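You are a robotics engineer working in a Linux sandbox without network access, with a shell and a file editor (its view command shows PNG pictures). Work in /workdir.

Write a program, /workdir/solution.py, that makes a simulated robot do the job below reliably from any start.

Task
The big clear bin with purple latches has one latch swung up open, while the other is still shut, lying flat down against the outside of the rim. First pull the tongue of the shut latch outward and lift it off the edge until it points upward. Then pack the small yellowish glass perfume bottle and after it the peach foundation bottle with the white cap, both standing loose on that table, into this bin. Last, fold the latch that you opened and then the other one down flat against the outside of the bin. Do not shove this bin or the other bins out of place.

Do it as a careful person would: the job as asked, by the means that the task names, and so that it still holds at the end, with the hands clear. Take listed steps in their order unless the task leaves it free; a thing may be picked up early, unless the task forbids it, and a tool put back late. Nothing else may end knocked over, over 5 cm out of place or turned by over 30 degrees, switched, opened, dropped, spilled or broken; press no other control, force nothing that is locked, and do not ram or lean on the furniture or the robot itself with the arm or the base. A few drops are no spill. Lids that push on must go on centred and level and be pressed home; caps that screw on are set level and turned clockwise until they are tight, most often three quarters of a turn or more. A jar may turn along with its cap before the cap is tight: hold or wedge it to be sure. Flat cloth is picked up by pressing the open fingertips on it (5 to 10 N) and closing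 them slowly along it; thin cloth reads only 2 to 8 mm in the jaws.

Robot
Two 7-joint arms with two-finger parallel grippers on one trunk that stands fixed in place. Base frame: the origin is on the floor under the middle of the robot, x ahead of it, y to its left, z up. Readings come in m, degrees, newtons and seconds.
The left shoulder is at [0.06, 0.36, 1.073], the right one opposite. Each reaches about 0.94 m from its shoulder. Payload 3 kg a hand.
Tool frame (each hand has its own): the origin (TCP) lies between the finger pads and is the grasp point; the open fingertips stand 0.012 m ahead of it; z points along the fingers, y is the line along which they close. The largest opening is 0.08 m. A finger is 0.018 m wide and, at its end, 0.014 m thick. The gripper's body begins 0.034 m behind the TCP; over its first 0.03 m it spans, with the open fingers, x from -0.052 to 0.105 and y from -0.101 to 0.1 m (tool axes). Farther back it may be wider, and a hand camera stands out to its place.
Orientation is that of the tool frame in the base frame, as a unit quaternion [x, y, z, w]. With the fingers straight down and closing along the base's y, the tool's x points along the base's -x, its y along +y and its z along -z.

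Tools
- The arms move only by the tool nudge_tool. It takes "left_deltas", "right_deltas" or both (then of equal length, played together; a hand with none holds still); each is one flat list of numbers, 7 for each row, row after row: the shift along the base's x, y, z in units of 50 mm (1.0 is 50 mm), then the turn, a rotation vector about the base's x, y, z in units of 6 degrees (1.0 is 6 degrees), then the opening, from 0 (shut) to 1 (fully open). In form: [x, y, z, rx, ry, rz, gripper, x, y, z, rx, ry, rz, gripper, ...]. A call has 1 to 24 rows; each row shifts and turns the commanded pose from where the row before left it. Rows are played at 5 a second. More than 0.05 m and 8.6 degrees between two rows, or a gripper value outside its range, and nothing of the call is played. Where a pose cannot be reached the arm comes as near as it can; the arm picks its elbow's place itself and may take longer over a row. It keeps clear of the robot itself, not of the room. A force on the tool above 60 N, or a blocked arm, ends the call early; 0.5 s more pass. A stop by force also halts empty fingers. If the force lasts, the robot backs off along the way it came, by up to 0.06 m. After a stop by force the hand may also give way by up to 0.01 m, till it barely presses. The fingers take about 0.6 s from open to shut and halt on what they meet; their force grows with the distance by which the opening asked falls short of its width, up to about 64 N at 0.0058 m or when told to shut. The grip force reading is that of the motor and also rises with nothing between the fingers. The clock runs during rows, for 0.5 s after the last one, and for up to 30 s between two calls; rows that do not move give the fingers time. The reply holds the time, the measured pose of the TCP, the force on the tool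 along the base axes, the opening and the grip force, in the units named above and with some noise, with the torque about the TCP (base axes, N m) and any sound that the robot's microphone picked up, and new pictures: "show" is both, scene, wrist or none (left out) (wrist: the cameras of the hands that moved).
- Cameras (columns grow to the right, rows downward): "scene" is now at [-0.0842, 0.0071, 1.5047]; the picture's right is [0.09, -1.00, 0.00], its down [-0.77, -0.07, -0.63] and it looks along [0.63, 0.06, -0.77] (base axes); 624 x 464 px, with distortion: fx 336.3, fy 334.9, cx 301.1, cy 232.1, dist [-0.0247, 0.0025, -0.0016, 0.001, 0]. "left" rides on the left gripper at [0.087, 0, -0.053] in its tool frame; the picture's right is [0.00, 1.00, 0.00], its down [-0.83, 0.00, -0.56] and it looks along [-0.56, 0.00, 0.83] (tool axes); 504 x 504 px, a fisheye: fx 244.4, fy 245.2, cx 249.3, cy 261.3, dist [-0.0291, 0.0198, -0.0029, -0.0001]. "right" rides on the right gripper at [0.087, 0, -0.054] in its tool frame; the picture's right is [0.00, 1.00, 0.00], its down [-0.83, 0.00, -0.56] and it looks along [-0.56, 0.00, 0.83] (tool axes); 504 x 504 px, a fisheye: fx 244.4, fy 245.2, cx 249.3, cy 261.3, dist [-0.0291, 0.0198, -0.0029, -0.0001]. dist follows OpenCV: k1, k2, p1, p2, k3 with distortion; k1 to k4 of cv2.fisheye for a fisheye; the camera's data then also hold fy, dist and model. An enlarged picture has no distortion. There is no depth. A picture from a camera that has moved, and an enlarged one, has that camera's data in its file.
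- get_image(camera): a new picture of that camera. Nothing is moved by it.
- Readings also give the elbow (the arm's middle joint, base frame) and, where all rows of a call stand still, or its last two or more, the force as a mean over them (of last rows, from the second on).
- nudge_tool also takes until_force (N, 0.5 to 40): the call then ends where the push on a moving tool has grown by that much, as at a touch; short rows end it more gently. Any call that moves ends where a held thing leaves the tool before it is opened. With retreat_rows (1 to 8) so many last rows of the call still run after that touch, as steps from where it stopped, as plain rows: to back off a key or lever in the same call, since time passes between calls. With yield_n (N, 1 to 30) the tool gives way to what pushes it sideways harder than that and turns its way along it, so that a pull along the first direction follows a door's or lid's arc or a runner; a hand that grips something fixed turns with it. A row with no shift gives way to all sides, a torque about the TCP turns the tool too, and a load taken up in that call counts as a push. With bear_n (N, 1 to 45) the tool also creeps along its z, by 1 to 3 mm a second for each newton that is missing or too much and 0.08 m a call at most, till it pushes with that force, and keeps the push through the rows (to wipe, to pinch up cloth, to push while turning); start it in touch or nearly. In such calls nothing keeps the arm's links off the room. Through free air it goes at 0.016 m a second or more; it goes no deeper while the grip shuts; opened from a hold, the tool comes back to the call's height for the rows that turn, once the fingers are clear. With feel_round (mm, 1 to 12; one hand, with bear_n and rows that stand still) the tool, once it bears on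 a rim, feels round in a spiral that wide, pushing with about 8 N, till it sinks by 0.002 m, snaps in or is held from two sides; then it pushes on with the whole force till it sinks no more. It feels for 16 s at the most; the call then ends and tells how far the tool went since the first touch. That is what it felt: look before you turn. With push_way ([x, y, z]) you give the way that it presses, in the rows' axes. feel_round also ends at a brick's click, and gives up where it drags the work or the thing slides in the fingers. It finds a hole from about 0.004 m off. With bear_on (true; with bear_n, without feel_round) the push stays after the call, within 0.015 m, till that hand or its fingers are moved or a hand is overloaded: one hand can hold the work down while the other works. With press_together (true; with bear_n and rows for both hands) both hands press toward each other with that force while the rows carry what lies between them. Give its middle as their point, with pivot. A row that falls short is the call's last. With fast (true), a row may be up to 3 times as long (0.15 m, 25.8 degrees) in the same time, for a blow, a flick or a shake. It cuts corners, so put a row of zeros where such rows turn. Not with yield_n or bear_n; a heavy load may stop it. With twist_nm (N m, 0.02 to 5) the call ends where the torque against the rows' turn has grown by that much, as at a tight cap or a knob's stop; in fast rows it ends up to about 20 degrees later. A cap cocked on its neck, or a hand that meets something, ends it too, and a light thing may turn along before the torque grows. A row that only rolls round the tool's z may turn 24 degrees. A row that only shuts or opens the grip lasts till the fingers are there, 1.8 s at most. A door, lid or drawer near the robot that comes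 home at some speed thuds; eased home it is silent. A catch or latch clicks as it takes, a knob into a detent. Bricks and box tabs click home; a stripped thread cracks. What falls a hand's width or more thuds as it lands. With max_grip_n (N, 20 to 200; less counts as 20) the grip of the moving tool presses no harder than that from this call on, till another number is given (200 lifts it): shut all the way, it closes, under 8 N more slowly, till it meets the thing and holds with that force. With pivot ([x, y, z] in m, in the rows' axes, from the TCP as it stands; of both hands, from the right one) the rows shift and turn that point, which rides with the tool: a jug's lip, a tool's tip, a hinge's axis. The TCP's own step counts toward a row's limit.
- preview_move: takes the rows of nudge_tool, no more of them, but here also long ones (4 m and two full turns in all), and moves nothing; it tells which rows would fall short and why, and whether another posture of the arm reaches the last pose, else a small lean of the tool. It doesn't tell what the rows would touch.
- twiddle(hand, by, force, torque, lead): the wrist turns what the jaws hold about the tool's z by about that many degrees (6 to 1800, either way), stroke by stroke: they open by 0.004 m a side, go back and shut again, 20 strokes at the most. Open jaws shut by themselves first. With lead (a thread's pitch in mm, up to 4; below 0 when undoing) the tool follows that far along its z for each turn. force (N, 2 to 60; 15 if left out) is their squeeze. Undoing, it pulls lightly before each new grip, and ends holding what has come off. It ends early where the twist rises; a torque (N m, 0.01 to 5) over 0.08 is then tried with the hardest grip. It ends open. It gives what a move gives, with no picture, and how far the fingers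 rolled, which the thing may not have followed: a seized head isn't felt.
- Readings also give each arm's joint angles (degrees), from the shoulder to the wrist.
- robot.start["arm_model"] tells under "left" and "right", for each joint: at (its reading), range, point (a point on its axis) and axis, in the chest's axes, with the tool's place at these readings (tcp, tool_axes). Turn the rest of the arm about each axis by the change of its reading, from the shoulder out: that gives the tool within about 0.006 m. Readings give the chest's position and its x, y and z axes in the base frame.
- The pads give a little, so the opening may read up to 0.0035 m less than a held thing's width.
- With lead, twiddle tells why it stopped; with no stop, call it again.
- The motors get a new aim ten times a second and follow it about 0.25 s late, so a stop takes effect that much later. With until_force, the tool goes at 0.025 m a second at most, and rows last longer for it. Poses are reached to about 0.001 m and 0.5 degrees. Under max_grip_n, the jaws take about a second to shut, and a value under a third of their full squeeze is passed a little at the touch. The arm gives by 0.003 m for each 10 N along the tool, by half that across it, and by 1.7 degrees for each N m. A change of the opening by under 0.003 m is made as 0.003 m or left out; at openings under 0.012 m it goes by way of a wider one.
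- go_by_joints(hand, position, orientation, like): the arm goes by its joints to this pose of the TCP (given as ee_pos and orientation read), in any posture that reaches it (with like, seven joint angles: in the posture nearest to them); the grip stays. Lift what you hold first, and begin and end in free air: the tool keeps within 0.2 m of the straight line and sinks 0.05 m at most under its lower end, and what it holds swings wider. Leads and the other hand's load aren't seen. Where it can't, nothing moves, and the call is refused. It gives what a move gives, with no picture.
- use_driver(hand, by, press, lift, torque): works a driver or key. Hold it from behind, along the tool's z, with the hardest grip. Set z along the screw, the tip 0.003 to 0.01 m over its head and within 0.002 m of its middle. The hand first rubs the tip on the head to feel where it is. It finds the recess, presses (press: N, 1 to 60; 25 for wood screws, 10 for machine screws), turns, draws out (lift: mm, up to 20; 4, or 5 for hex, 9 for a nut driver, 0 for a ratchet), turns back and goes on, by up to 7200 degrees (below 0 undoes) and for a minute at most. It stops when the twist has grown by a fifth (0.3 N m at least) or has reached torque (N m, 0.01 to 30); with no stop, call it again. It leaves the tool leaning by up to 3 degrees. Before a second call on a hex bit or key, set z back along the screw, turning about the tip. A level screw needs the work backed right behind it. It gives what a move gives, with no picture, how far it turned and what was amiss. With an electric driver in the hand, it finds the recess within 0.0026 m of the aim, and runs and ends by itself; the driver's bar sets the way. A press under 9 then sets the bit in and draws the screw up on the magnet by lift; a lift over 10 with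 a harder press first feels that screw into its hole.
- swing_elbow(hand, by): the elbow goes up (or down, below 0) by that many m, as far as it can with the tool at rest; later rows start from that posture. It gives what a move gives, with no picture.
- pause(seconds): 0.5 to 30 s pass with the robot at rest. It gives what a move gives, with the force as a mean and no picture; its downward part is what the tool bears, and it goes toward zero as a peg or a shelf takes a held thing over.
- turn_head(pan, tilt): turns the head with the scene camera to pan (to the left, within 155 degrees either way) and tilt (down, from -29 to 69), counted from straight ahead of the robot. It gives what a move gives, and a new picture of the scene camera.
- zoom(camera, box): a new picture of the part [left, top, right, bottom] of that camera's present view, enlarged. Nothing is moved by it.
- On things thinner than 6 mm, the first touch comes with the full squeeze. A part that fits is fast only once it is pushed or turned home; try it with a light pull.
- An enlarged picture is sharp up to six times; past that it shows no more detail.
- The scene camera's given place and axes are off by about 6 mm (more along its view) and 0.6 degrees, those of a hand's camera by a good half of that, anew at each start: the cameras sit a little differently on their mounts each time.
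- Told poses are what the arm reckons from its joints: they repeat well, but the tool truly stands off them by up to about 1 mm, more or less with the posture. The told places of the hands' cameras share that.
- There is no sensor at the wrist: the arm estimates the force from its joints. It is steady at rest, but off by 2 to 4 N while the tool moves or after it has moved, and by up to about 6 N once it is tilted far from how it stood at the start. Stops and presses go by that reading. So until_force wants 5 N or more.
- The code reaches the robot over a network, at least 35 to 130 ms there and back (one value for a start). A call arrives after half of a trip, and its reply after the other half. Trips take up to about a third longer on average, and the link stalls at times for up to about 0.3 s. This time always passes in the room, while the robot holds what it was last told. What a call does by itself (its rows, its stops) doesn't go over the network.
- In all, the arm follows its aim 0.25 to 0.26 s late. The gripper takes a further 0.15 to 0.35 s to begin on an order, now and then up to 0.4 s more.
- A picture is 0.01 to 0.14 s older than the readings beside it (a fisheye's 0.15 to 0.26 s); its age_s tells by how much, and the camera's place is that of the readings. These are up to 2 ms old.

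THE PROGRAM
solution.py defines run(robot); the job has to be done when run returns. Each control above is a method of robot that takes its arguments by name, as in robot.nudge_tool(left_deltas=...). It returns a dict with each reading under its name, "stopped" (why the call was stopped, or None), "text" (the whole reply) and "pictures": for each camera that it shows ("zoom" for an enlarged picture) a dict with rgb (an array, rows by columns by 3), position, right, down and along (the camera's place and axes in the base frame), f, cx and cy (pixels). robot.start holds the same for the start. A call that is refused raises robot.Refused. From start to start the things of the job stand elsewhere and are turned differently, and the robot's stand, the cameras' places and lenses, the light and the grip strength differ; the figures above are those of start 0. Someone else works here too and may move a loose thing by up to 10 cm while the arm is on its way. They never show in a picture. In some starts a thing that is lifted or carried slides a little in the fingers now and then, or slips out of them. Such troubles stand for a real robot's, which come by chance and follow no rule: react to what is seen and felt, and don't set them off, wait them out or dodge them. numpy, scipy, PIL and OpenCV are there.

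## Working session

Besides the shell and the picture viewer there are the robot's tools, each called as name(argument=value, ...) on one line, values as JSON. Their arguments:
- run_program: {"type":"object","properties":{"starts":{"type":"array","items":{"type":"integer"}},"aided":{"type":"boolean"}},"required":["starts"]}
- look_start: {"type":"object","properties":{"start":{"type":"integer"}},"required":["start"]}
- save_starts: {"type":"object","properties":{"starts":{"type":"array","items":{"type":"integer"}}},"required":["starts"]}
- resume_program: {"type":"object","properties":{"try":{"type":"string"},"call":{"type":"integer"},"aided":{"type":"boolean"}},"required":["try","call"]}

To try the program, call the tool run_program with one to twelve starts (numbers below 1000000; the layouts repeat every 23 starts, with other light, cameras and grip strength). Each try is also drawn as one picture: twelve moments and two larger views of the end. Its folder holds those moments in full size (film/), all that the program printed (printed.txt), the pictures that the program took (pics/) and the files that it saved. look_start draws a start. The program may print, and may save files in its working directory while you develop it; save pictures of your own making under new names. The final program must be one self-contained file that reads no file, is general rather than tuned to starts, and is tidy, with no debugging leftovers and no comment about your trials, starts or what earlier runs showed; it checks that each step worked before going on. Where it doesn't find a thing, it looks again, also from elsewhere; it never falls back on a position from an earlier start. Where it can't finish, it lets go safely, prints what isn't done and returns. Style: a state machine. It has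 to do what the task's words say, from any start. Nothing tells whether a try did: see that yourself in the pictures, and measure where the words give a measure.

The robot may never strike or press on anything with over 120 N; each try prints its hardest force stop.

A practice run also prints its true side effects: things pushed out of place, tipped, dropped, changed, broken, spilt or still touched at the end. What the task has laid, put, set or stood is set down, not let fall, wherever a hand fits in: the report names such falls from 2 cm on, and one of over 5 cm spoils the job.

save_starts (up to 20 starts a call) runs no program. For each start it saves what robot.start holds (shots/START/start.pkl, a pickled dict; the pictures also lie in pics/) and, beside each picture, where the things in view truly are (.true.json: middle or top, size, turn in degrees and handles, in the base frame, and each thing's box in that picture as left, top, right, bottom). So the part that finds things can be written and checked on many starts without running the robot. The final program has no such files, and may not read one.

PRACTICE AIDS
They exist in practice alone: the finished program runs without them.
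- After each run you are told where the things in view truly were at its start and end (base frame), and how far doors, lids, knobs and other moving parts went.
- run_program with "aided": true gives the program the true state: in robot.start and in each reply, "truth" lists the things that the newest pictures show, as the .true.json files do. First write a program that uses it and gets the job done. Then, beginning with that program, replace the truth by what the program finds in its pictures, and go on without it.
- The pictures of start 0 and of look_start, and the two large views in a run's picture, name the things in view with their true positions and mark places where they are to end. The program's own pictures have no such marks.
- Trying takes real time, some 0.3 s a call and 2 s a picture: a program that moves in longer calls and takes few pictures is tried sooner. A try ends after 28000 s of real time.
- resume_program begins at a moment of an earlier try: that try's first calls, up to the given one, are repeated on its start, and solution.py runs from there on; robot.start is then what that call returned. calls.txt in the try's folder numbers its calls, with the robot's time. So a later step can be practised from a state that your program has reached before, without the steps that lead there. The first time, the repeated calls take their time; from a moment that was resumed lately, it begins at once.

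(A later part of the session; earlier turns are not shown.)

run_program(starts=[2300,2301,2302,2303,2304,2306,2307,2308,2309,2311,2314,2320])

```text
start 2300: the program ran to its end; ended at 387 s after 291 calls; force stops 0; side effects: none; picture: runs/033_start2300/film.png
truly, at the start (base frame, m): purple bin latch middle [0.701, -0.127, 0.904], turned to 0.0 degrees (shut 0.0, open 180.0); slim perfume bottle middle [0.707, -0.337, 0.781], turned 60.0 degrees; brow kit bin middle [0.706, 0.06, 0.826], turned -1.0 degrees; peach foundation bottle middle [0.605, -0.243, 0.795], turned 77.0 degrees; purple bin latch middle [0.711, 0.248, 0.921], turned to 180.0 degrees (shut 0.0, open 180.0); mascara bag middle [0.651, -0.022, 0.794], turned 85.0 degrees; navy brow kit middle [0.735, -0.035, 0.818], turned 107.0 degrees; mascara bag middle [0.65, -0.02, 0.758], turned 88.0 degrees
truly, at the end (base frame, m): purple bin latch middle [0.702, -0.127, 0.904], turned to 0.0 degrees (shut 0.0, open 180.0); slim perfume bottle middle [0.736, 0.112, 0.833], turned 78.0 degrees; brow kit bin middle [0.706, 0.061, 0.826], turned -1.0 degrees; peach foundation bottle middle [0.667, 0.124, 0.847], turned 88.0 degrees; purple bin latch middle [0.71, 0.249, 0.904], turned to 0.0 degrees (shut 0.0, open 180.0); wand concealer bag middle [0.292, 0.727, 0.832], turned 7.0 degrees; wand concealer bag middle [0.535, 0.742, 0.886], turned -7.0 degrees; wand concealer bag middle [0.483, 0.646, 0.831], turned 158.0 degrees; lip balm bag middle [0.275, 0.632, 0.785], turned -55.0 degrees; lip balm bag middle [0.341, 0.611, 0.783], turned 175.0 degrees; wand concealer bag middle [0.35, 0.684, 0.788], turned -94.0 degrees; wand concealer bag middle [0.39, 0.689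, 0.791], turned -55.0 degrees; bagged bin middle [0.273, 0.692, 0.793], turned -6.0 degrees
truly, parts that move: purple bin latch turns from 0 (shut) to 180 (open) degrees: 0 at the start, 0 to 0.2 on the way, 0.2 at the end; purple bin latch turns from 0 (shut) to 180 (open) degrees: 180 at the start, 180 to 180 on the way, 180 at the end; purple bin latch turns from 0 (shut) to 180 (open) degrees: 180 at the start, 180 to 180 on the way, 180 at the end; purple bin latch turns from 0 (shut) to 180 (open) degrees: 27.1 at the start, 0 to 180 on the way, 0 at the end; purple bin latch turns from 0 (shut) to 180 (open) degrees: 180 at the start, -0 to 180 on the way, 0 at the end; purple bin latch turns from 0 (shut) to 180 (open) degrees: 180 at the start, 11.2 to 180 on the way, 11.2 at the end; purple bin latch turns from 0 (shut) to 180 (open) degrees: 10.9 at the start, -0 to 10.9 on the way, -0 at the end; purple bin latch turns from 0 (shut) to 180 (open) degrees: 180 at the start, 180 to 180 on the way, 180 at the end
Done.

start 2301: the program ran to its end; ended at 775 s after 614 calls; force stops 0; side effects: none; picture: runs/033_start2301/film.png
truly, at the start (base frame, m): purple bin latch middle [0.72, 0.071, 0.918], turned to 0.0 degrees (shut 0.0, open 180.0); slim perfume bottle middle [0.638, 0.015, 0.794], turned -141.0 degrees; brow kit bin middle [0.707, 0.259, 0.839], turned 4.0 degrees; peach foundation bottle middle [0.599, -0.31, 0.808], turned 139.0 degrees; purple bin latch middle [0.693, 0.446, 0.934], turned to 180.0 degrees (shut 0.0, open 180.0); cream brow kit middle [0.662, 0.32, 0.795], turned 112.0 degrees; mascara bag middle [0.647, 0.338, 0.771], turned 95.0 degrees
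truly, at the end (base frame, m): purple bin latch middle [0.718, 0.09, 0.918], turned to 11.7 degrees (shut 0.0, open 180.0); slim perfume bottle middle [0.732, 0.33, 0.846], turned 156.0 degrees; brow kit bin middle [0.704, 0.28, 0.839], turned 4.0 degrees; peach foundation bottle middle [0.658, 0.336, 0.86], turned -23.0 degrees; purple bin latch middle [0.691, 0.467, 0.934], turned to 179.9 degrees (shut 0.0, open 180.0); wand concealer bag middle [0.108, 0.786, 0.919], turned 15.0 degrees; wand concealer bag middle [0.37, 0.737, 0.844], turned 165.0 degrees; wand concealer bag middle [0.409, 0.839, 0.899], turned 0.0 degrees; wand concealer bag middle [0.53, 0.76, 0.906], turned -23.0 degrees; wand concealer bag middle [0.104, 0.783, 0.883], turned 106.0 degrees; wand concealer bag middle [0.17, 0.792, 0.845], turned 14.0 degrees; wand concealer bag middle [0.494, 0.739, 0.85], turned 1.0 degrees; wand concealer bag middle [0.381, 0.862, 0.866], turned 177.0 degrees; wand concealer bag middle [0.271, 0.768, 0.804], turned -47.0 degrees; wand concealer bag middle [0.233, 0.757, 0.801], turned -87.0 degrees
truly, parts that move: purple bin latch turns from 0 (shut) to 180 (open) degrees: 0 at the start, 0 to 0 on the way, 0 at the end; purple bin latch turns from 0 (shut) to 180 (open) degrees: 180 at the start, 180 to 180 on the way, 180 at the end; purple bin latch turns from 0 (shut) to 180 (open) degrees: 0.1 at the start, 0.1 to 0.1 on the way, 0.1 at the end; purple bin latch turns from 0 (shut) to 180 (open) degrees: 180 at the start, 180 to 180 on the way, 180 at the end; purple bin latch turns from 0 (shut) to 180 (open) degrees: 28.5 at the start, 12.9 to 180 on the way, 12.9 at the end; purple bin latch turns from 0 (shut) to 180 (open) degrees: 180 at the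 start, 180 to 180 on the way, 180 at the end; purple bin latch turns from 0 (shut) to 180 (open) degrees: 11.1 at the start, 8.5 to 11.8 on the way, 11.1 at the end; purple bin latch turns from 0 (shut) to 180 (open) degrees: 180 at the start, 180 to 180 on the way, 180 at the end
The foundation bottle left the fingers over the bin and is not on the table, but is not seen clearly.
FOLD_LATCH: the latch still stands off by 12 degrees
FOLD_LATCH: the latch still stands off by 11 degrees
FOLD_LATCH: the latch still stands off by 12 degrees
Not done: fold the latch that was shut; fold the other latch.

start 2302: the program ran to its end; ended at 481 s after 368 calls; force stops 0; side effects: none; picture: runs/033_start2302/film.png
truly, at the start (base frame, m): purple bin latch middle [0.502, -0.427, 0.917], turned to 0.0 degrees (shut 0.0, open 180.0); slim perfume bottle middle [0.391, -0.733, 0.794], turned -149.0 degrees; brow kit bin middle [0.645, -0.305, 0.839], turned -50.0 degrees; peach foundation bottle middle [0.252, -0.697, 0.808], turned -75.0 degrees; purple bin latch middle [0.789, -0.184, 0.934], turned to 180.0 degrees (shut 0.0, open 180.0); navy brow kit middle [0.593, -0.391, 0.831], turned 58.0 degrees
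truly, at the end (base frame, m): purple bin latch middle [0.501, -0.429, 0.917], turned to 0.0 degrees (shut 0.0, open 180.0); slim perfume bottle middle [0.708, -0.3, 0.846], turned -125.0 degrees; brow kit bin middle [0.648, -0.311, 0.839], turned -51.0 degrees; peach foundation bottle middle [0.672, -0.24, 0.86], turned 41.0 degrees; purple bin latch middle [0.794, -0.193, 0.917], turned to 0.0 degrees (shut 0.0, open 180.0)
truly, parts that move: purple bin latch turns from 0 (shut) to 180 (open) degrees: 0 at the start, 0 to 0.2 on the way, 0.2 at the end; purple bin latch turns from 0 (shut) to 180 (open) degrees: 180 at the start, 180 to 180 on the way, 180 at the end; purple bin latch turns from 0 (shut) to 180 (open) degrees: 25.9 at the start, 0 to 178.3 on the way, 0 at the end; purple bin latch turns from 0 (shut) to 180 (open) degrees: 180 at the start, 11.3 to 180 on the way, 11.3 at the end; purple bin latch turns from 0 (shut) to 180 (open) degrees: 180 at the start, 180 to 180 on the way, 180 at the end; purple bin latch turns from 0 (shut) to 180 (open) degrees: 11.2 at the start, 11.2 to 11.2 on the way, 11.2 at the end; purple bin latch turns from 0 (shut) to 180 (open) degrees: 180 at the start, 180 to 180 on the way, 180 at the end; purple bin latch turns from 0 (shut) to 180 (open) degrees: 0 at the start, 0 to 0 on the way, 0 at the end
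STOW: the foundation bottle is not in the fingers
Done.

start 2303: the program ran to its end; ended at 414 s after 315 calls; force stops 0; side effects: none; picture: runs/033_start2303/film.png
truly, at the start (base frame, m): purple bin latch middle [0.719, 0.103, 0.901], turned to 0.0 degrees (shut 0.0, open 180.0); slim perfume bottle middle [0.655, -0.178, 0.778], turned -2.0 degrees; brow kit bin middle [0.719, 0.291, 0.823], turned 0.0 degrees; peach foundation bottle middle [0.648, -0.33, 0.792], turned -46.0 degrees; purple bin latch middle [0.72, 0.479, 0.918], turned to 180.0 degrees (shut 0.0, open 180.0)
truly, at the end (base frame, m): purple bin latch middle [0.718, 0.105, 0.901], turned to 0.0 degrees (shut 0.0, open 180.0); slim perfume bottle middle [0.748, 0.345, 0.83], turned 69.0 degrees; brow kit bin middle [0.719, 0.293, 0.823], turned 0.0 degrees; peach foundation bottle middle [0.679, 0.356, 0.844], turned 9.0 degrees; purple bin latch middle [0.72, 0.481, 0.901], turned to 0.0 degrees (shut 0.0, open 180.0)
truly, parts that move: purple bin latch turns from 0 (shut) to 180 (open) degrees: 0 at the start, 0 to 0 on the way, 0 at the end; purple bin latch turns from 0 (shut) to 180 (open) degrees: 180 at the start, 180 to 180 on the way, 180 at the end; purple bin latch turns from 0 (shut) to 180 (open) degrees: 0 at the start, 0 to 0.7 on the way, 0 at the end; purple bin latch turns from 0 (shut) to 180 (open) degrees: 180 at the start, 11.1 to 180 on the way, 11.1 at the end; purple bin latch turns from 0 (shut) to 180 (open) degrees: 24.1 at the start, 24.1 to 180 on the way, 180 at the end; purple bin latch turns from 0 (shut) to 180 (open) degrees: 180 at the start, 180 to 180 on the way, 180 at the end; purple bin latch turns from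 0 (shut) to 180 (open) degrees: 180 at the start, 0 to 180 on the way, 0 at the end; purple bin latch turns from 0 (shut) to 180 (open) degrees: 10.9 at the start, 10.9 to 10.9 on the way, 10.9 at the end
Done.

start 2304: the program ran to its end; ended at 653 s after 451 calls; force stops 0; side effects: none; picture: runs/033_start2304/film.png
truly, at the start (base frame, m): purple bin latch middle [0.706, 0.111, 0.9], turned to 0.0 degrees (shut 0.0, open 180.0); slim perfume bottle middle [0.725, -0.099, 0.777], turned -75.0 degrees; brow kit bin middle [0.685, 0.298, 0.822], turned 6.0 degrees; peach foundation bottle middle [0.775, -0.224, 0.791], turned 75.0 degrees; purple bin latch middle [0.665, 0.485, 0.917], turned to 180.0 degrees (shut 0.0, open 180.0)
truly, at the end (base frame, m): purple bin latch middle [0.707, 0.114, 0.9], turned to 0.0 degrees (shut 0.0, open 180.0); slim perfume bottle middle [0.705, 0.359, 0.829], turned -58.0 degrees; brow kit bin middle [0.685, 0.301, 0.822], turned 7.0 degrees; peach foundation bottle middle [0.633, 0.356, 0.843], turned 136.0 degrees; purple bin latch middle [0.664, 0.488, 0.9], turned to 0.0 degrees (shut 0.0, open 180.0); wand concealer bag middle [0.028, 0.755, 0.901], turned 20.0 degrees
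truly, parts that move: purple bin latch turns from 0 (shut) to 180 (open) degrees: 0 at the start, 0 to 0 on the way, 0 at the end; purple bin latch turns from 0 (shut) to 180 (open) degrees: 180 at the start, 180 to 180 on the way, 180 at the end; purple bin latch turns from 0 (shut) to 180 (open) degrees: 0.1 at the start, 0.1 to 0.1 on the way, 0.1 at the end; purple bin latch turns from 0 (shut) to 180 (open) degrees: 27.9 at the start, 27.9 to 28.3 on the way, 28.3 at the end; purple bin latch turns from 0 (shut) to 180 (open) degrees: 180 at the start, 10.8 to 180 on the way, 10.8 at the end; purple bin latch turns from 0 (shut) to 180 (open) degrees: 120.4 at the start, 0 to 171.5 on the way, 0 at the end; purple bin latch turns from 0 (shut) to 180 (open) degrees: 180 at the start, 11 to 180 on the way, 11 at the end; purple bin latch turns from 0 (shut) to 180 (open) degrees: 11.2 at the start, -0 to 11.2 on the way, 0 at the end
STOW: the perfume bottle is not in the fingers
Done.

start 2306: the program ran to its end; ended at 413 s after 289 calls; force stops 0; side effects: none; picture: runs/033_start2306/film.png
truly, at the start (base frame, m): purple bin latch middle [0.702, 0.042, 0.902], turned to 0.0 degrees (shut 0.0, open 180.0); slim perfume bottle middle [0.564, -0.287, 0.778], turned -63.0 degrees; brow kit bin middle [0.711, 0.23, 0.823], turned -3.0 degrees; peach foundation bottle middle [0.545, -0.097, 0.792], turned -14.0 degrees; purple bin latch middle [0.72, 0.418, 0.919], turned to 180.0 degrees (shut 0.0, open 180.0); cream brow kit middle [0.674, 0.296, 0.779], turned 105.0 degrees; mascara bag middle [0.66, 0.315, 0.755], turned 88.0 degrees; wand concealer bag middle [0.553, 0.726, 0.89], turned -27.0 degrees; white brow kit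 middle [0.895, -0.144, 0.799], turned 96.0 degrees; cream brow kit middle [0.744, 0.283, 0.779], turned 109.0 degrees; navy brow kit middle [0.738, 0.134, 0.815], turned 105.0 degrees; cream brow kit middle [0.89, -0.138, 0.781], turned -96.0 degrees; white brow kit middle [0.937, -0.141, 0.82], turned 67.0 degrees; silver mascara middle [0.894, 0.394, 0.853], turned 17.0 degrees; wand concealer bag middle [0.515, 0.708, 0.835], turned -3.0 degrees; mascara bag middle [0.654, 0.149, 0.791], turned 84.0 degrees
truly, at the end (base frame, m): purple bin latch middle [0.703, 0.041, 0.902], turned to 0.0 degrees (shut 0.0, open 180.0); slim perfume bottle middle [0.74, 0.28, 0.83], turned 12.0 degrees; brow kit bin middle [0.711, 0.229, 0.823], turned -3.0 degrees; peach foundation bottle middle [0.67, 0.294, 0.844], turned 24.0 degrees; purple bin latch middle [0.72, 0.416, 0.902], turned to 0.0 degrees (shut 0.0, open 180.0)
truly, parts that move: purple bin latch turns from 0 (shut) to 180 (open) degrees: 0 at the start, 0 to 0.1 on the way, 0.1 at the end; purple bin latch turns from 0 (shut) to 180 (open) degrees: 180 at the start, 180 to 180 on the way, 180 at the end; purple bin latch turns from 0 (shut) to 180 (open) degrees: 25.2 at the start, 12.4 to 180 on the way, 12.4 at the end; purple bin latch turns from 0 (shut) to 180 (open) degrees: 10.9 at the start, 10.9 to 10.9 on the way, 10.9 at the end; purple bin latch turns from 0 (shut) to 180 (open) degrees: 180 at the start, 11.1 to 180 on the way, 11.1 at the end; purple bin latch turns from 0 (shut) to 180 (open) degrees: -0 at the start, -0 to -0 on the way, 0 at the end; purple bin latch turns from 0 (shut) to 180 (open) degrees: 0 at the start, 0 to 0 on the way, 0 at the end; purple bin latch turns from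 0 (shut) to 180 (open) degrees: 11.1 at the start, -0 to 11.1 on the way, 0 at the end
Done.

start 2307: the program ran to its end; ended at 765 s after 552 calls; force stops 0; side effects: none; picture: runs/033_start2307/film.png
truly, at the start (base frame, m): purple bin latch middle [0.689, 0.168, 0.905], turned to 0.0 degrees (shut 0.0, open 180.0); slim perfume bottle middle [0.75, -0.004, 0.781], turned -151.0 degrees; brow kit bin middle [0.671, 0.355, 0.826], turned 5.0 degrees; peach foundation bottle middle [0.652, -0.246, 0.795], turned 114.0 degrees; purple bin latch middle [0.654, 0.543, 0.922], turned to 180.0 degrees (shut 0.0, open 180.0); cream brow kit middle [0.625, 0.416, 0.782], turned 113.0 degrees; mascara bag middle [0.609, 0.433, 0.758], turned 96.0 degrees
truly, at the end (base frame, m): purple bin latch middle [0.689, 0.167, 0.905], turned to 0.0 degrees (shut 0.0, open 180.0); slim perfume bottle middle [0.692, 0.411, 0.833], turned -87.0 degrees; brow kit bin middle [0.671, 0.354, 0.826], turned 5.0 degrees; peach foundation bottle middle [0.625, 0.415, 0.847], turned 5.0 degrees; purple bin latch middle [0.654, 0.541, 0.905], turned to 0.0 degrees (shut 0.0, open 180.0)
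truly, parts that move: purple bin latch turns from 0 (shut) to 180 (open) degrees: 0 at the start, 0 to 0 on the way, 0 at the end; purple bin latch turns from 0 (shut) to 180 (open) degrees: 180 at the start, 180 to 180 on the way, 180 at the end; purple bin latch turns from 0 (shut) to 180 (open) degrees: 0.1 at the start, -0 to 180 on the way, 0 at the end; purple bin latch turns from 0 (shut) to 180 (open) degrees: 180 at the start, 11.3 to 180 on the way, 11.3 at the end; purple bin latch turns from 0 (shut) to 180 (open) degrees: 0 at the start, 0 to 0 on the way, 0 at the end; purple bin latch turns from 0 (shut) to 180 (open) degrees: 11 at the start, -0 to 11 on the way, 0 at the end
STOW: the foundation bottle is not in the fingers
PICK: the foundation bottle is not in the fingers
SET_ASIDE: the foundation bottle is not in the fingers
SET_ASIDE: the foundation bottle is not in the fingers
Done.

start 2308: the program ran to its end; ended at 445 s after 316 calls; force stops 0; side effects: none; picture: runs/033_start2308/film.png
truly, at the start (base frame, m): purple bin latch middle [0.708, 0.112, 0.906], turned to 0.0 degrees (shut 0.0, open 180.0); slim perfume bottle middle [0.602, -0.368, 0.783], turned 113.0 degrees; brow kit bin middle [0.652, 0.292, 0.828], turned 17.0 degrees; peach foundation bottle middle [0.74, -0.066, 0.797], turned 122.0 degrees; purple bin latch middle [0.597, 0.471, 0.923], turned to 180.0 degrees (shut 0.0, open 180.0); cream brow kit middle [0.595, 0.342, 0.784], turned 125.0 degrees; mascara bag middle [0.627, 0.196, 0.796], turned 104.0 degrees; mascara bag middle [0.576, 0.355, 0.76], turned 108.0 degrees; navy brow kit middle [0.711, 0.21, 0.82], turned 125.0 degrees; cream brow kit middle [0.666, 0.352, 0.784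], turned 128.0 degrees
truly, at the end (base frame, m): purple bin latch middle [0.708, 0.112, 0.906], turned to 0.0 degrees (shut 0.0, open 180.0); slim perfume bottle middle [0.664, 0.35, 0.835], turned -63.0 degrees; brow kit bin middle [0.653, 0.292, 0.828], turned 17.0 degrees; peach foundation bottle middle [0.597, 0.34, 0.849], turned -59.0 degrees; purple bin latch middle [0.598, 0.471, 0.906], turned to 0.0 degrees (shut 0.0, open 180.0); wand concealer bag middle [0.487, 0.764, 0.895], turned -20.0 degrees; wand concealer bag middle [0.362, 0.838, 0.888], turned 2.0 degrees; wand concealer bag middle [0.327, 0.734, 0.832], turned 167.0 degrees; wand concealer bag middle [0.451, 0.742, 0.839], turned 3.0 degrees; wand concealer bag middle [0.333, 0.859, 0.854], turned 179.0 degrees
truly, parts that move: purple bin latch turns from 0 (shut) to 180 (open) degrees: 0 at the start, 0 to 0 on the way, 0 at the end; purple bin latch turns from 0 (shut) to 180 (open) degrees: 180 at the start, 180 to 180 on the way, 180 at the end; purple bin latch turns from 0 (shut) to 180 (open) degrees: 0.2 at the start, 0.2 to 128.5 on the way, 12 at the end; purple bin latch turns from 0 (shut) to 180 (open) degrees: 180 at the start, -0 to 180 on the way, 0 at the end; purple bin latch turns from 0 (shut) to 180 (open) degrees: 180 at the start, 180 to 180 on the way, 180 at the end; purple bin latch turns from 0 (shut) to 180 (open) degrees: 180 at the start, -0 to 180 on the way, 0 at the end; purple bin latch turns from 0 (shut) to 180 (open) degrees: 10.8 at the start, 10.8 to 10.8 on the way, 10.8 at the end; purple bin latch turns from 0 (shut) to 180 (open) degrees: 180 at the start, 11.1 to 180 on the way, 11.1 at the end
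Done.

start 2309: the program ran to its end; ended at 442 s after 315 calls; force stops 0; side effects: none; picture: runs/033_start2309/film.png
truly, at the start (base frame, m): purple bin latch middle [0.681, 0.113, 0.918], turned to 0.0 degrees (shut 0.0, open 180.0); slim perfume bottle middle [0.733, -0.344, 0.795], turned 109.0 degrees; brow kit bin middle [0.694, 0.3, 0.84], turned -4.0 degrees; peach foundation bottle middle [0.669, -0.121, 0.809], turned -54.0 degrees; purple bin latch middle [0.708, 0.488, 0.935], turned to 180.0 degrees (shut 0.0, open 180.0); wand concealer bag middle [0.606, 0.737, 0.907], turned -31.0 degrees
truly, at the end (base frame, m): purple bin latch middle [0.683, 0.114, 0.918], turned to 0.0 degrees (shut 0.0, open 180.0); slim perfume bottle middle [0.729, 0.351, 0.847], turned 121.0 degrees; brow kit bin middle [0.695, 0.302, 0.84], turned -4.0 degrees; peach foundation bottle middle [0.655, 0.365, 0.861], turned -13.0 degrees; purple bin latch middle [0.708, 0.489, 0.918], turned to 0.0 degrees (shut 0.0, open 180.0); wand concealer bag middle [0.192, 0.823, 0.919], turned 7.0 degrees; wand concealer bag middle [0.187, 0.821, 0.883], turned 98.0 degrees; wand concealer bag middle [0.254, 0.82, 0.846], turned 6.0 degrees; lip balm bag middle [0.301, 0.703, 0.797], turned 174.0 degrees; lip balm bag middle [0.235, 0.725, 0.799], turned -56.0 degrees; wand concealer bag middle [0.311, 0.776, 0.802], turned -95.0 degrees
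truly, parts that move: purple bin latch turns from 0 (shut) to 180 (open) degrees: 0 at the start, 0 to 0.4 on the way, 0.4 at the end; purple bin latch turns from 0 (shut) to 180 (open) degrees: 180 at the start, 180 to 180 on the way, 180 at the end; purple bin latch turns from 0 (shut) to 180 (open) degrees: 22.7 at the start, 11.9 to 180 on the way, 11.9 at the end; purple bin latch turns from 0 (shut) to 180 (open) degrees: 180 at the start, -0 to 180 on the way, 0 at the end; purple bin latch turns from 0 (shut) to 180 (open) degrees: 10.6 at the start, 10.6 to 10.6 on the way, 10.6 at the end; purple bin latch turns from 0 (shut) to 180 (open) degrees: 180 at the start, 180 to 180 on the way, 180 at the end; purple bin latch turns from 0 (shut) to 180 (open) degrees: -0 at the start, -0 to -0 on the way, 0 at the end; purple bin latch turns from 0 (shut) to 180 (open) degrees: 179.5 at the start, 11.4 to 179.5 on the way, 11.4 at the end
Done.

start 2311: the program ran to its end; ended at 451 s after 316 calls; force stops 0; side effects: none; picture: runs/033_start2311/film.png
truly, at the start (base frame, m): purple bin latch middle [0.712, 0.031, 0.91], turned to 0.0 degrees (shut 0.0, open 180.0); slim perfume bottle middle [0.631, -0.377, 0.786], turned -175.0 degrees; brow kit bin middle [0.724, 0.218, 0.831], turned -4.0 degrees; peach foundation bottle middle [0.764, -0.116, 0.8], turned -82.0 degrees; purple bin latch middle [0.737, 0.406, 0.927], turned to 180.0 degrees (shut 0.0, open 180.0)
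truly, at the end (base frame, m): purple bin latch middle [0.712, 0.026, 0.91], turned to 0.0 degrees (shut 0.0, open 180.0); slim perfume bottle middle [0.758, 0.269, 0.838], turned -56.0 degrees; brow kit bin middle [0.724, 0.214, 0.831], turned -4.0 degrees; peach foundation bottle middle [0.685, 0.282, 0.852], turned 65.0 degrees; purple bin latch middle [0.736, 0.401, 0.91], turned to 0.0 degrees (shut 0.0, open 180.0); wand concealer bag middle [0.159, 0.785, 0.911], turned 10.0 degrees; wand concealer bag middle [0.154, 0.783, 0.875], turned 101.0 degrees; wand concealer bag middle [0.414, 0.71, 0.836], turned 160.0 degrees; wand concealer bag middle [0.463, 0.808, 0.892], turned -5.0 degrees; wand concealer bag middle [0.22, 0.785, 0.838], turned 8.0 degrees; wand concealer bag middle [0.437, 0.833, 0.858], turned 171.0 degrees; wand concealer bag middle [0.319, 0.751, 0.796], turned -54.0 degrees; wand concealer bag middle [0.28, 0.744, 0.793], turned -92.0 degrees; lip balm bag middle [0.207, 0.69, 0.79], turned -54.0 degrees
truly, parts that move: purple bin latch turns from 0 (shut) to 180 (open) degrees: 0 at the start, 0 to 180 on the way, 14.7 at the end; purple bin latch turns from 0 (shut) to 180 (open) degrees: 180 at the start, 179.5 to 180 on the way, 179.5 at the end; purple bin latch turns from 0 (shut) to 180 (open) degrees: 0.2 at the start, 0.2 to 0.2 on the way, 0.2 at the end; purple bin latch turns from 0 (shut) to 180 (open) degrees: 11.1 at the start, 11.1 to 11.1 on the way, 11.1 at the end; purple bin latch turns from 0 (shut) to 180 (open) degrees: 180 at the start, 180 to 180 on the way, 180 at the end; purple bin latch turns from 0 (shut) to 180 (open) degrees: -0 at the start, -0 to -0 on the way, -0 at the end; purple bin latch turns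 from 0 (shut) to 180 (open) degrees: 0 at the start, 0 to 0 on the way, 0 at the end; purple bin latch turns from 0 (shut) to 180 (open) degrees: 179.5 at the start, 11.2 to 179.5 on the way, 11.2 at the end
Done.

start 2314: the program ran to its end; ended at 476 s after 342 calls; force stops 0; side effects: none; picture: runs/033_start2314/film.png
truly, at the start (base frame, m): purple bin latch middle [0.706, 0.068, 0.906], turned to 0.0 degrees (shut 0.0, open 180.0); slim perfume bottle middle [0.672, -0.474, 0.782], turned 1.0 degrees; brow kit bin middle [0.704, 0.256, 0.827], turned 1.0 degrees; peach foundation bottle middle [0.71, -0.231, 0.796], turned 167.0 degrees; purple bin latch middle [0.702, 0.444, 0.923], turned to 180.0 degrees (shut 0.0, open 180.0)
truly, at the end (base frame, m): purple bin latch middle [0.706, 0.071, 0.906], turned to 0.0 degrees (shut 0.0, open 180.0); slim perfume bottle middle [0.726, 0.312, 0.834], turned 73.0 degrees; brow kit bin middle [0.704, 0.259, 0.827], turned 1.0 degrees; peach foundation bottle middle [0.662, 0.321, 0.848], turned -148.0 degrees; purple bin latch middle [0.702, 0.447, 0.906], turned to 0.0 degrees (shut 0.0, open 180.0)
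truly, parts that move: purple bin latch turns from 0 (shut) to 180 (open) degrees: 0 at the start, 0 to 0 on the way, 0 at the end; purple bin latch turns from 0 (shut) to 180 (open) degrees: 180 at the start, -0 to 180 on the way, -0 at the end; purple bin latch turns from 0 (shut) to 180 (open) degrees: 0.6 at the start, 0.6 to 0.6 on the way, 0.6 at the end; purple bin latch turns from 0 (shut) to 180 (open) degrees: 180 at the start, 180 to 180 on the way, 180 at the end; purple bin latch turns from 0 (shut) to 180 (open) degrees: 22.6 at the start, 0 to 180 on the way, 0 at the end; purple bin latch turns from 0 (shut) to 180 (open) degrees: 180 at the start, 11.6 to 180 on the way, 11.6 at the end; purple bin latch turns from 0 (shut) to 180 (open) degrees: 11 at the start, 11 to 11 on the way, 11 at the end; purple bin latch turns from 0 (shut) to 180 (open) degrees: 180 at the start, 180 to 180 on the way, 180 at the end
Done.

start 2320: the program ran to its end; ended at 510 s after 345 calls; force stops 0; side effects: none; picture: runs/033_start2320/film.png
truly, at the start (base frame, m): purple bin latch middle [0.685, -0.041, 0.913], turned to 0.0 degrees (shut 0.0, open 180.0); slim perfume bottle middle [0.779, -0.357, 0.79], turned -145.0 degrees; brow kit bin middle [0.7, 0.147, 0.835], turned -4.0 degrees; peach foundation bottle middle [0.708, -0.253, 0.804], turned 55.0 degrees; purple bin latch middle [0.715, 0.334, 0.93], turned to 180.0 degrees (shut 0.0, open 180.0); cream brow kit middle [0.665, 0.214, 0.791], turned 103.0 degrees; mascara bag middle [0.652, 0.233, 0.767], turned 86.0 degrees; cream brow kit middle [0.735, 0.198, 0.791], turned 107.0 degrees; mascara bag middle [0.641, 0.067, 0.803], turned 82.0 degrees; navy brow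 kit middle [0.724, 0.05, 0.827], turned 104.0 degrees
truly, at the end (base frame, m): purple bin latch middle [0.686, -0.041, 0.913], turned to 0.0 degrees (shut 0.0, open 180.0); slim perfume bottle middle [0.732, 0.2, 0.842], turned -100.0 degrees; brow kit bin middle [0.701, 0.147, 0.835], turned -4.0 degrees; peach foundation bottle middle [0.663, 0.214, 0.856], turned 17.0 degrees; purple bin latch middle [0.715, 0.334, 0.913], turned to 0.0 degrees (shut 0.0, open 180.0); wand concealer bag middle [0.47, 0.791, 0.895], turned -2.0 degrees; wand concealer bag middle [0.427, 0.691, 0.84], turned 163.0 degrees; lip balm bag middle [0.289, 0.643, 0.792], turned 180.0 degrees; wand concealer bag middle [0.443, 0.815, 0.861], turned 174.0 degrees; wand concealer bag middle [0.291, 0.717, 0.797], turned -89.0 degrees; wand concealer bag middle [0.33, 0.726, 0.8], turned -51.0 degrees; lip balm bag middle [0.221, 0.658, 0.794], turned -51.0 degrees; wand concealer bag middle [0.589, 0.707, 0.902], turned -25.0 degrees
truly, parts that move: purple bin latch turns from 0 (shut) to 180 (open) degrees: 0 at the start, 0 to 0 on the way, -0 at the end; purple bin latch turns from 0 (shut) to 180 (open) degrees: 180 at the start, -0 to 180 on the way, 0 at the end; purple bin latch turns from 0 (shut) to 180 (open) degrees: 0.7 at the start, 0.7 to 0.7 on the way, 0.7 at the end; purple bin latch turns from 0 (shut) to 180 (open) degrees: 180 at the start, 180 to 180 on the way, 180 at the end; purple bin latch turns from 0 (shut) to 180 (open) degrees: 25.8 at the start, 21.8 to 180 on the way, 21.8 at the end; purple bin latch turns from 0 (shut) to 180 (open) degrees: 180 at the start, 11.5 to 180 on the way, 11.5 at the end; purple bin latch turns from 0 (shut) to 180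 (open) degrees: 14.4 at the start, 10 to 14.4 on the way, 10 at the end; purple bin latch turns from 0 (shut) to 180 (open) degrees: 180 at the start, 180 to 180 on the way, 180 at the end
Done.
```

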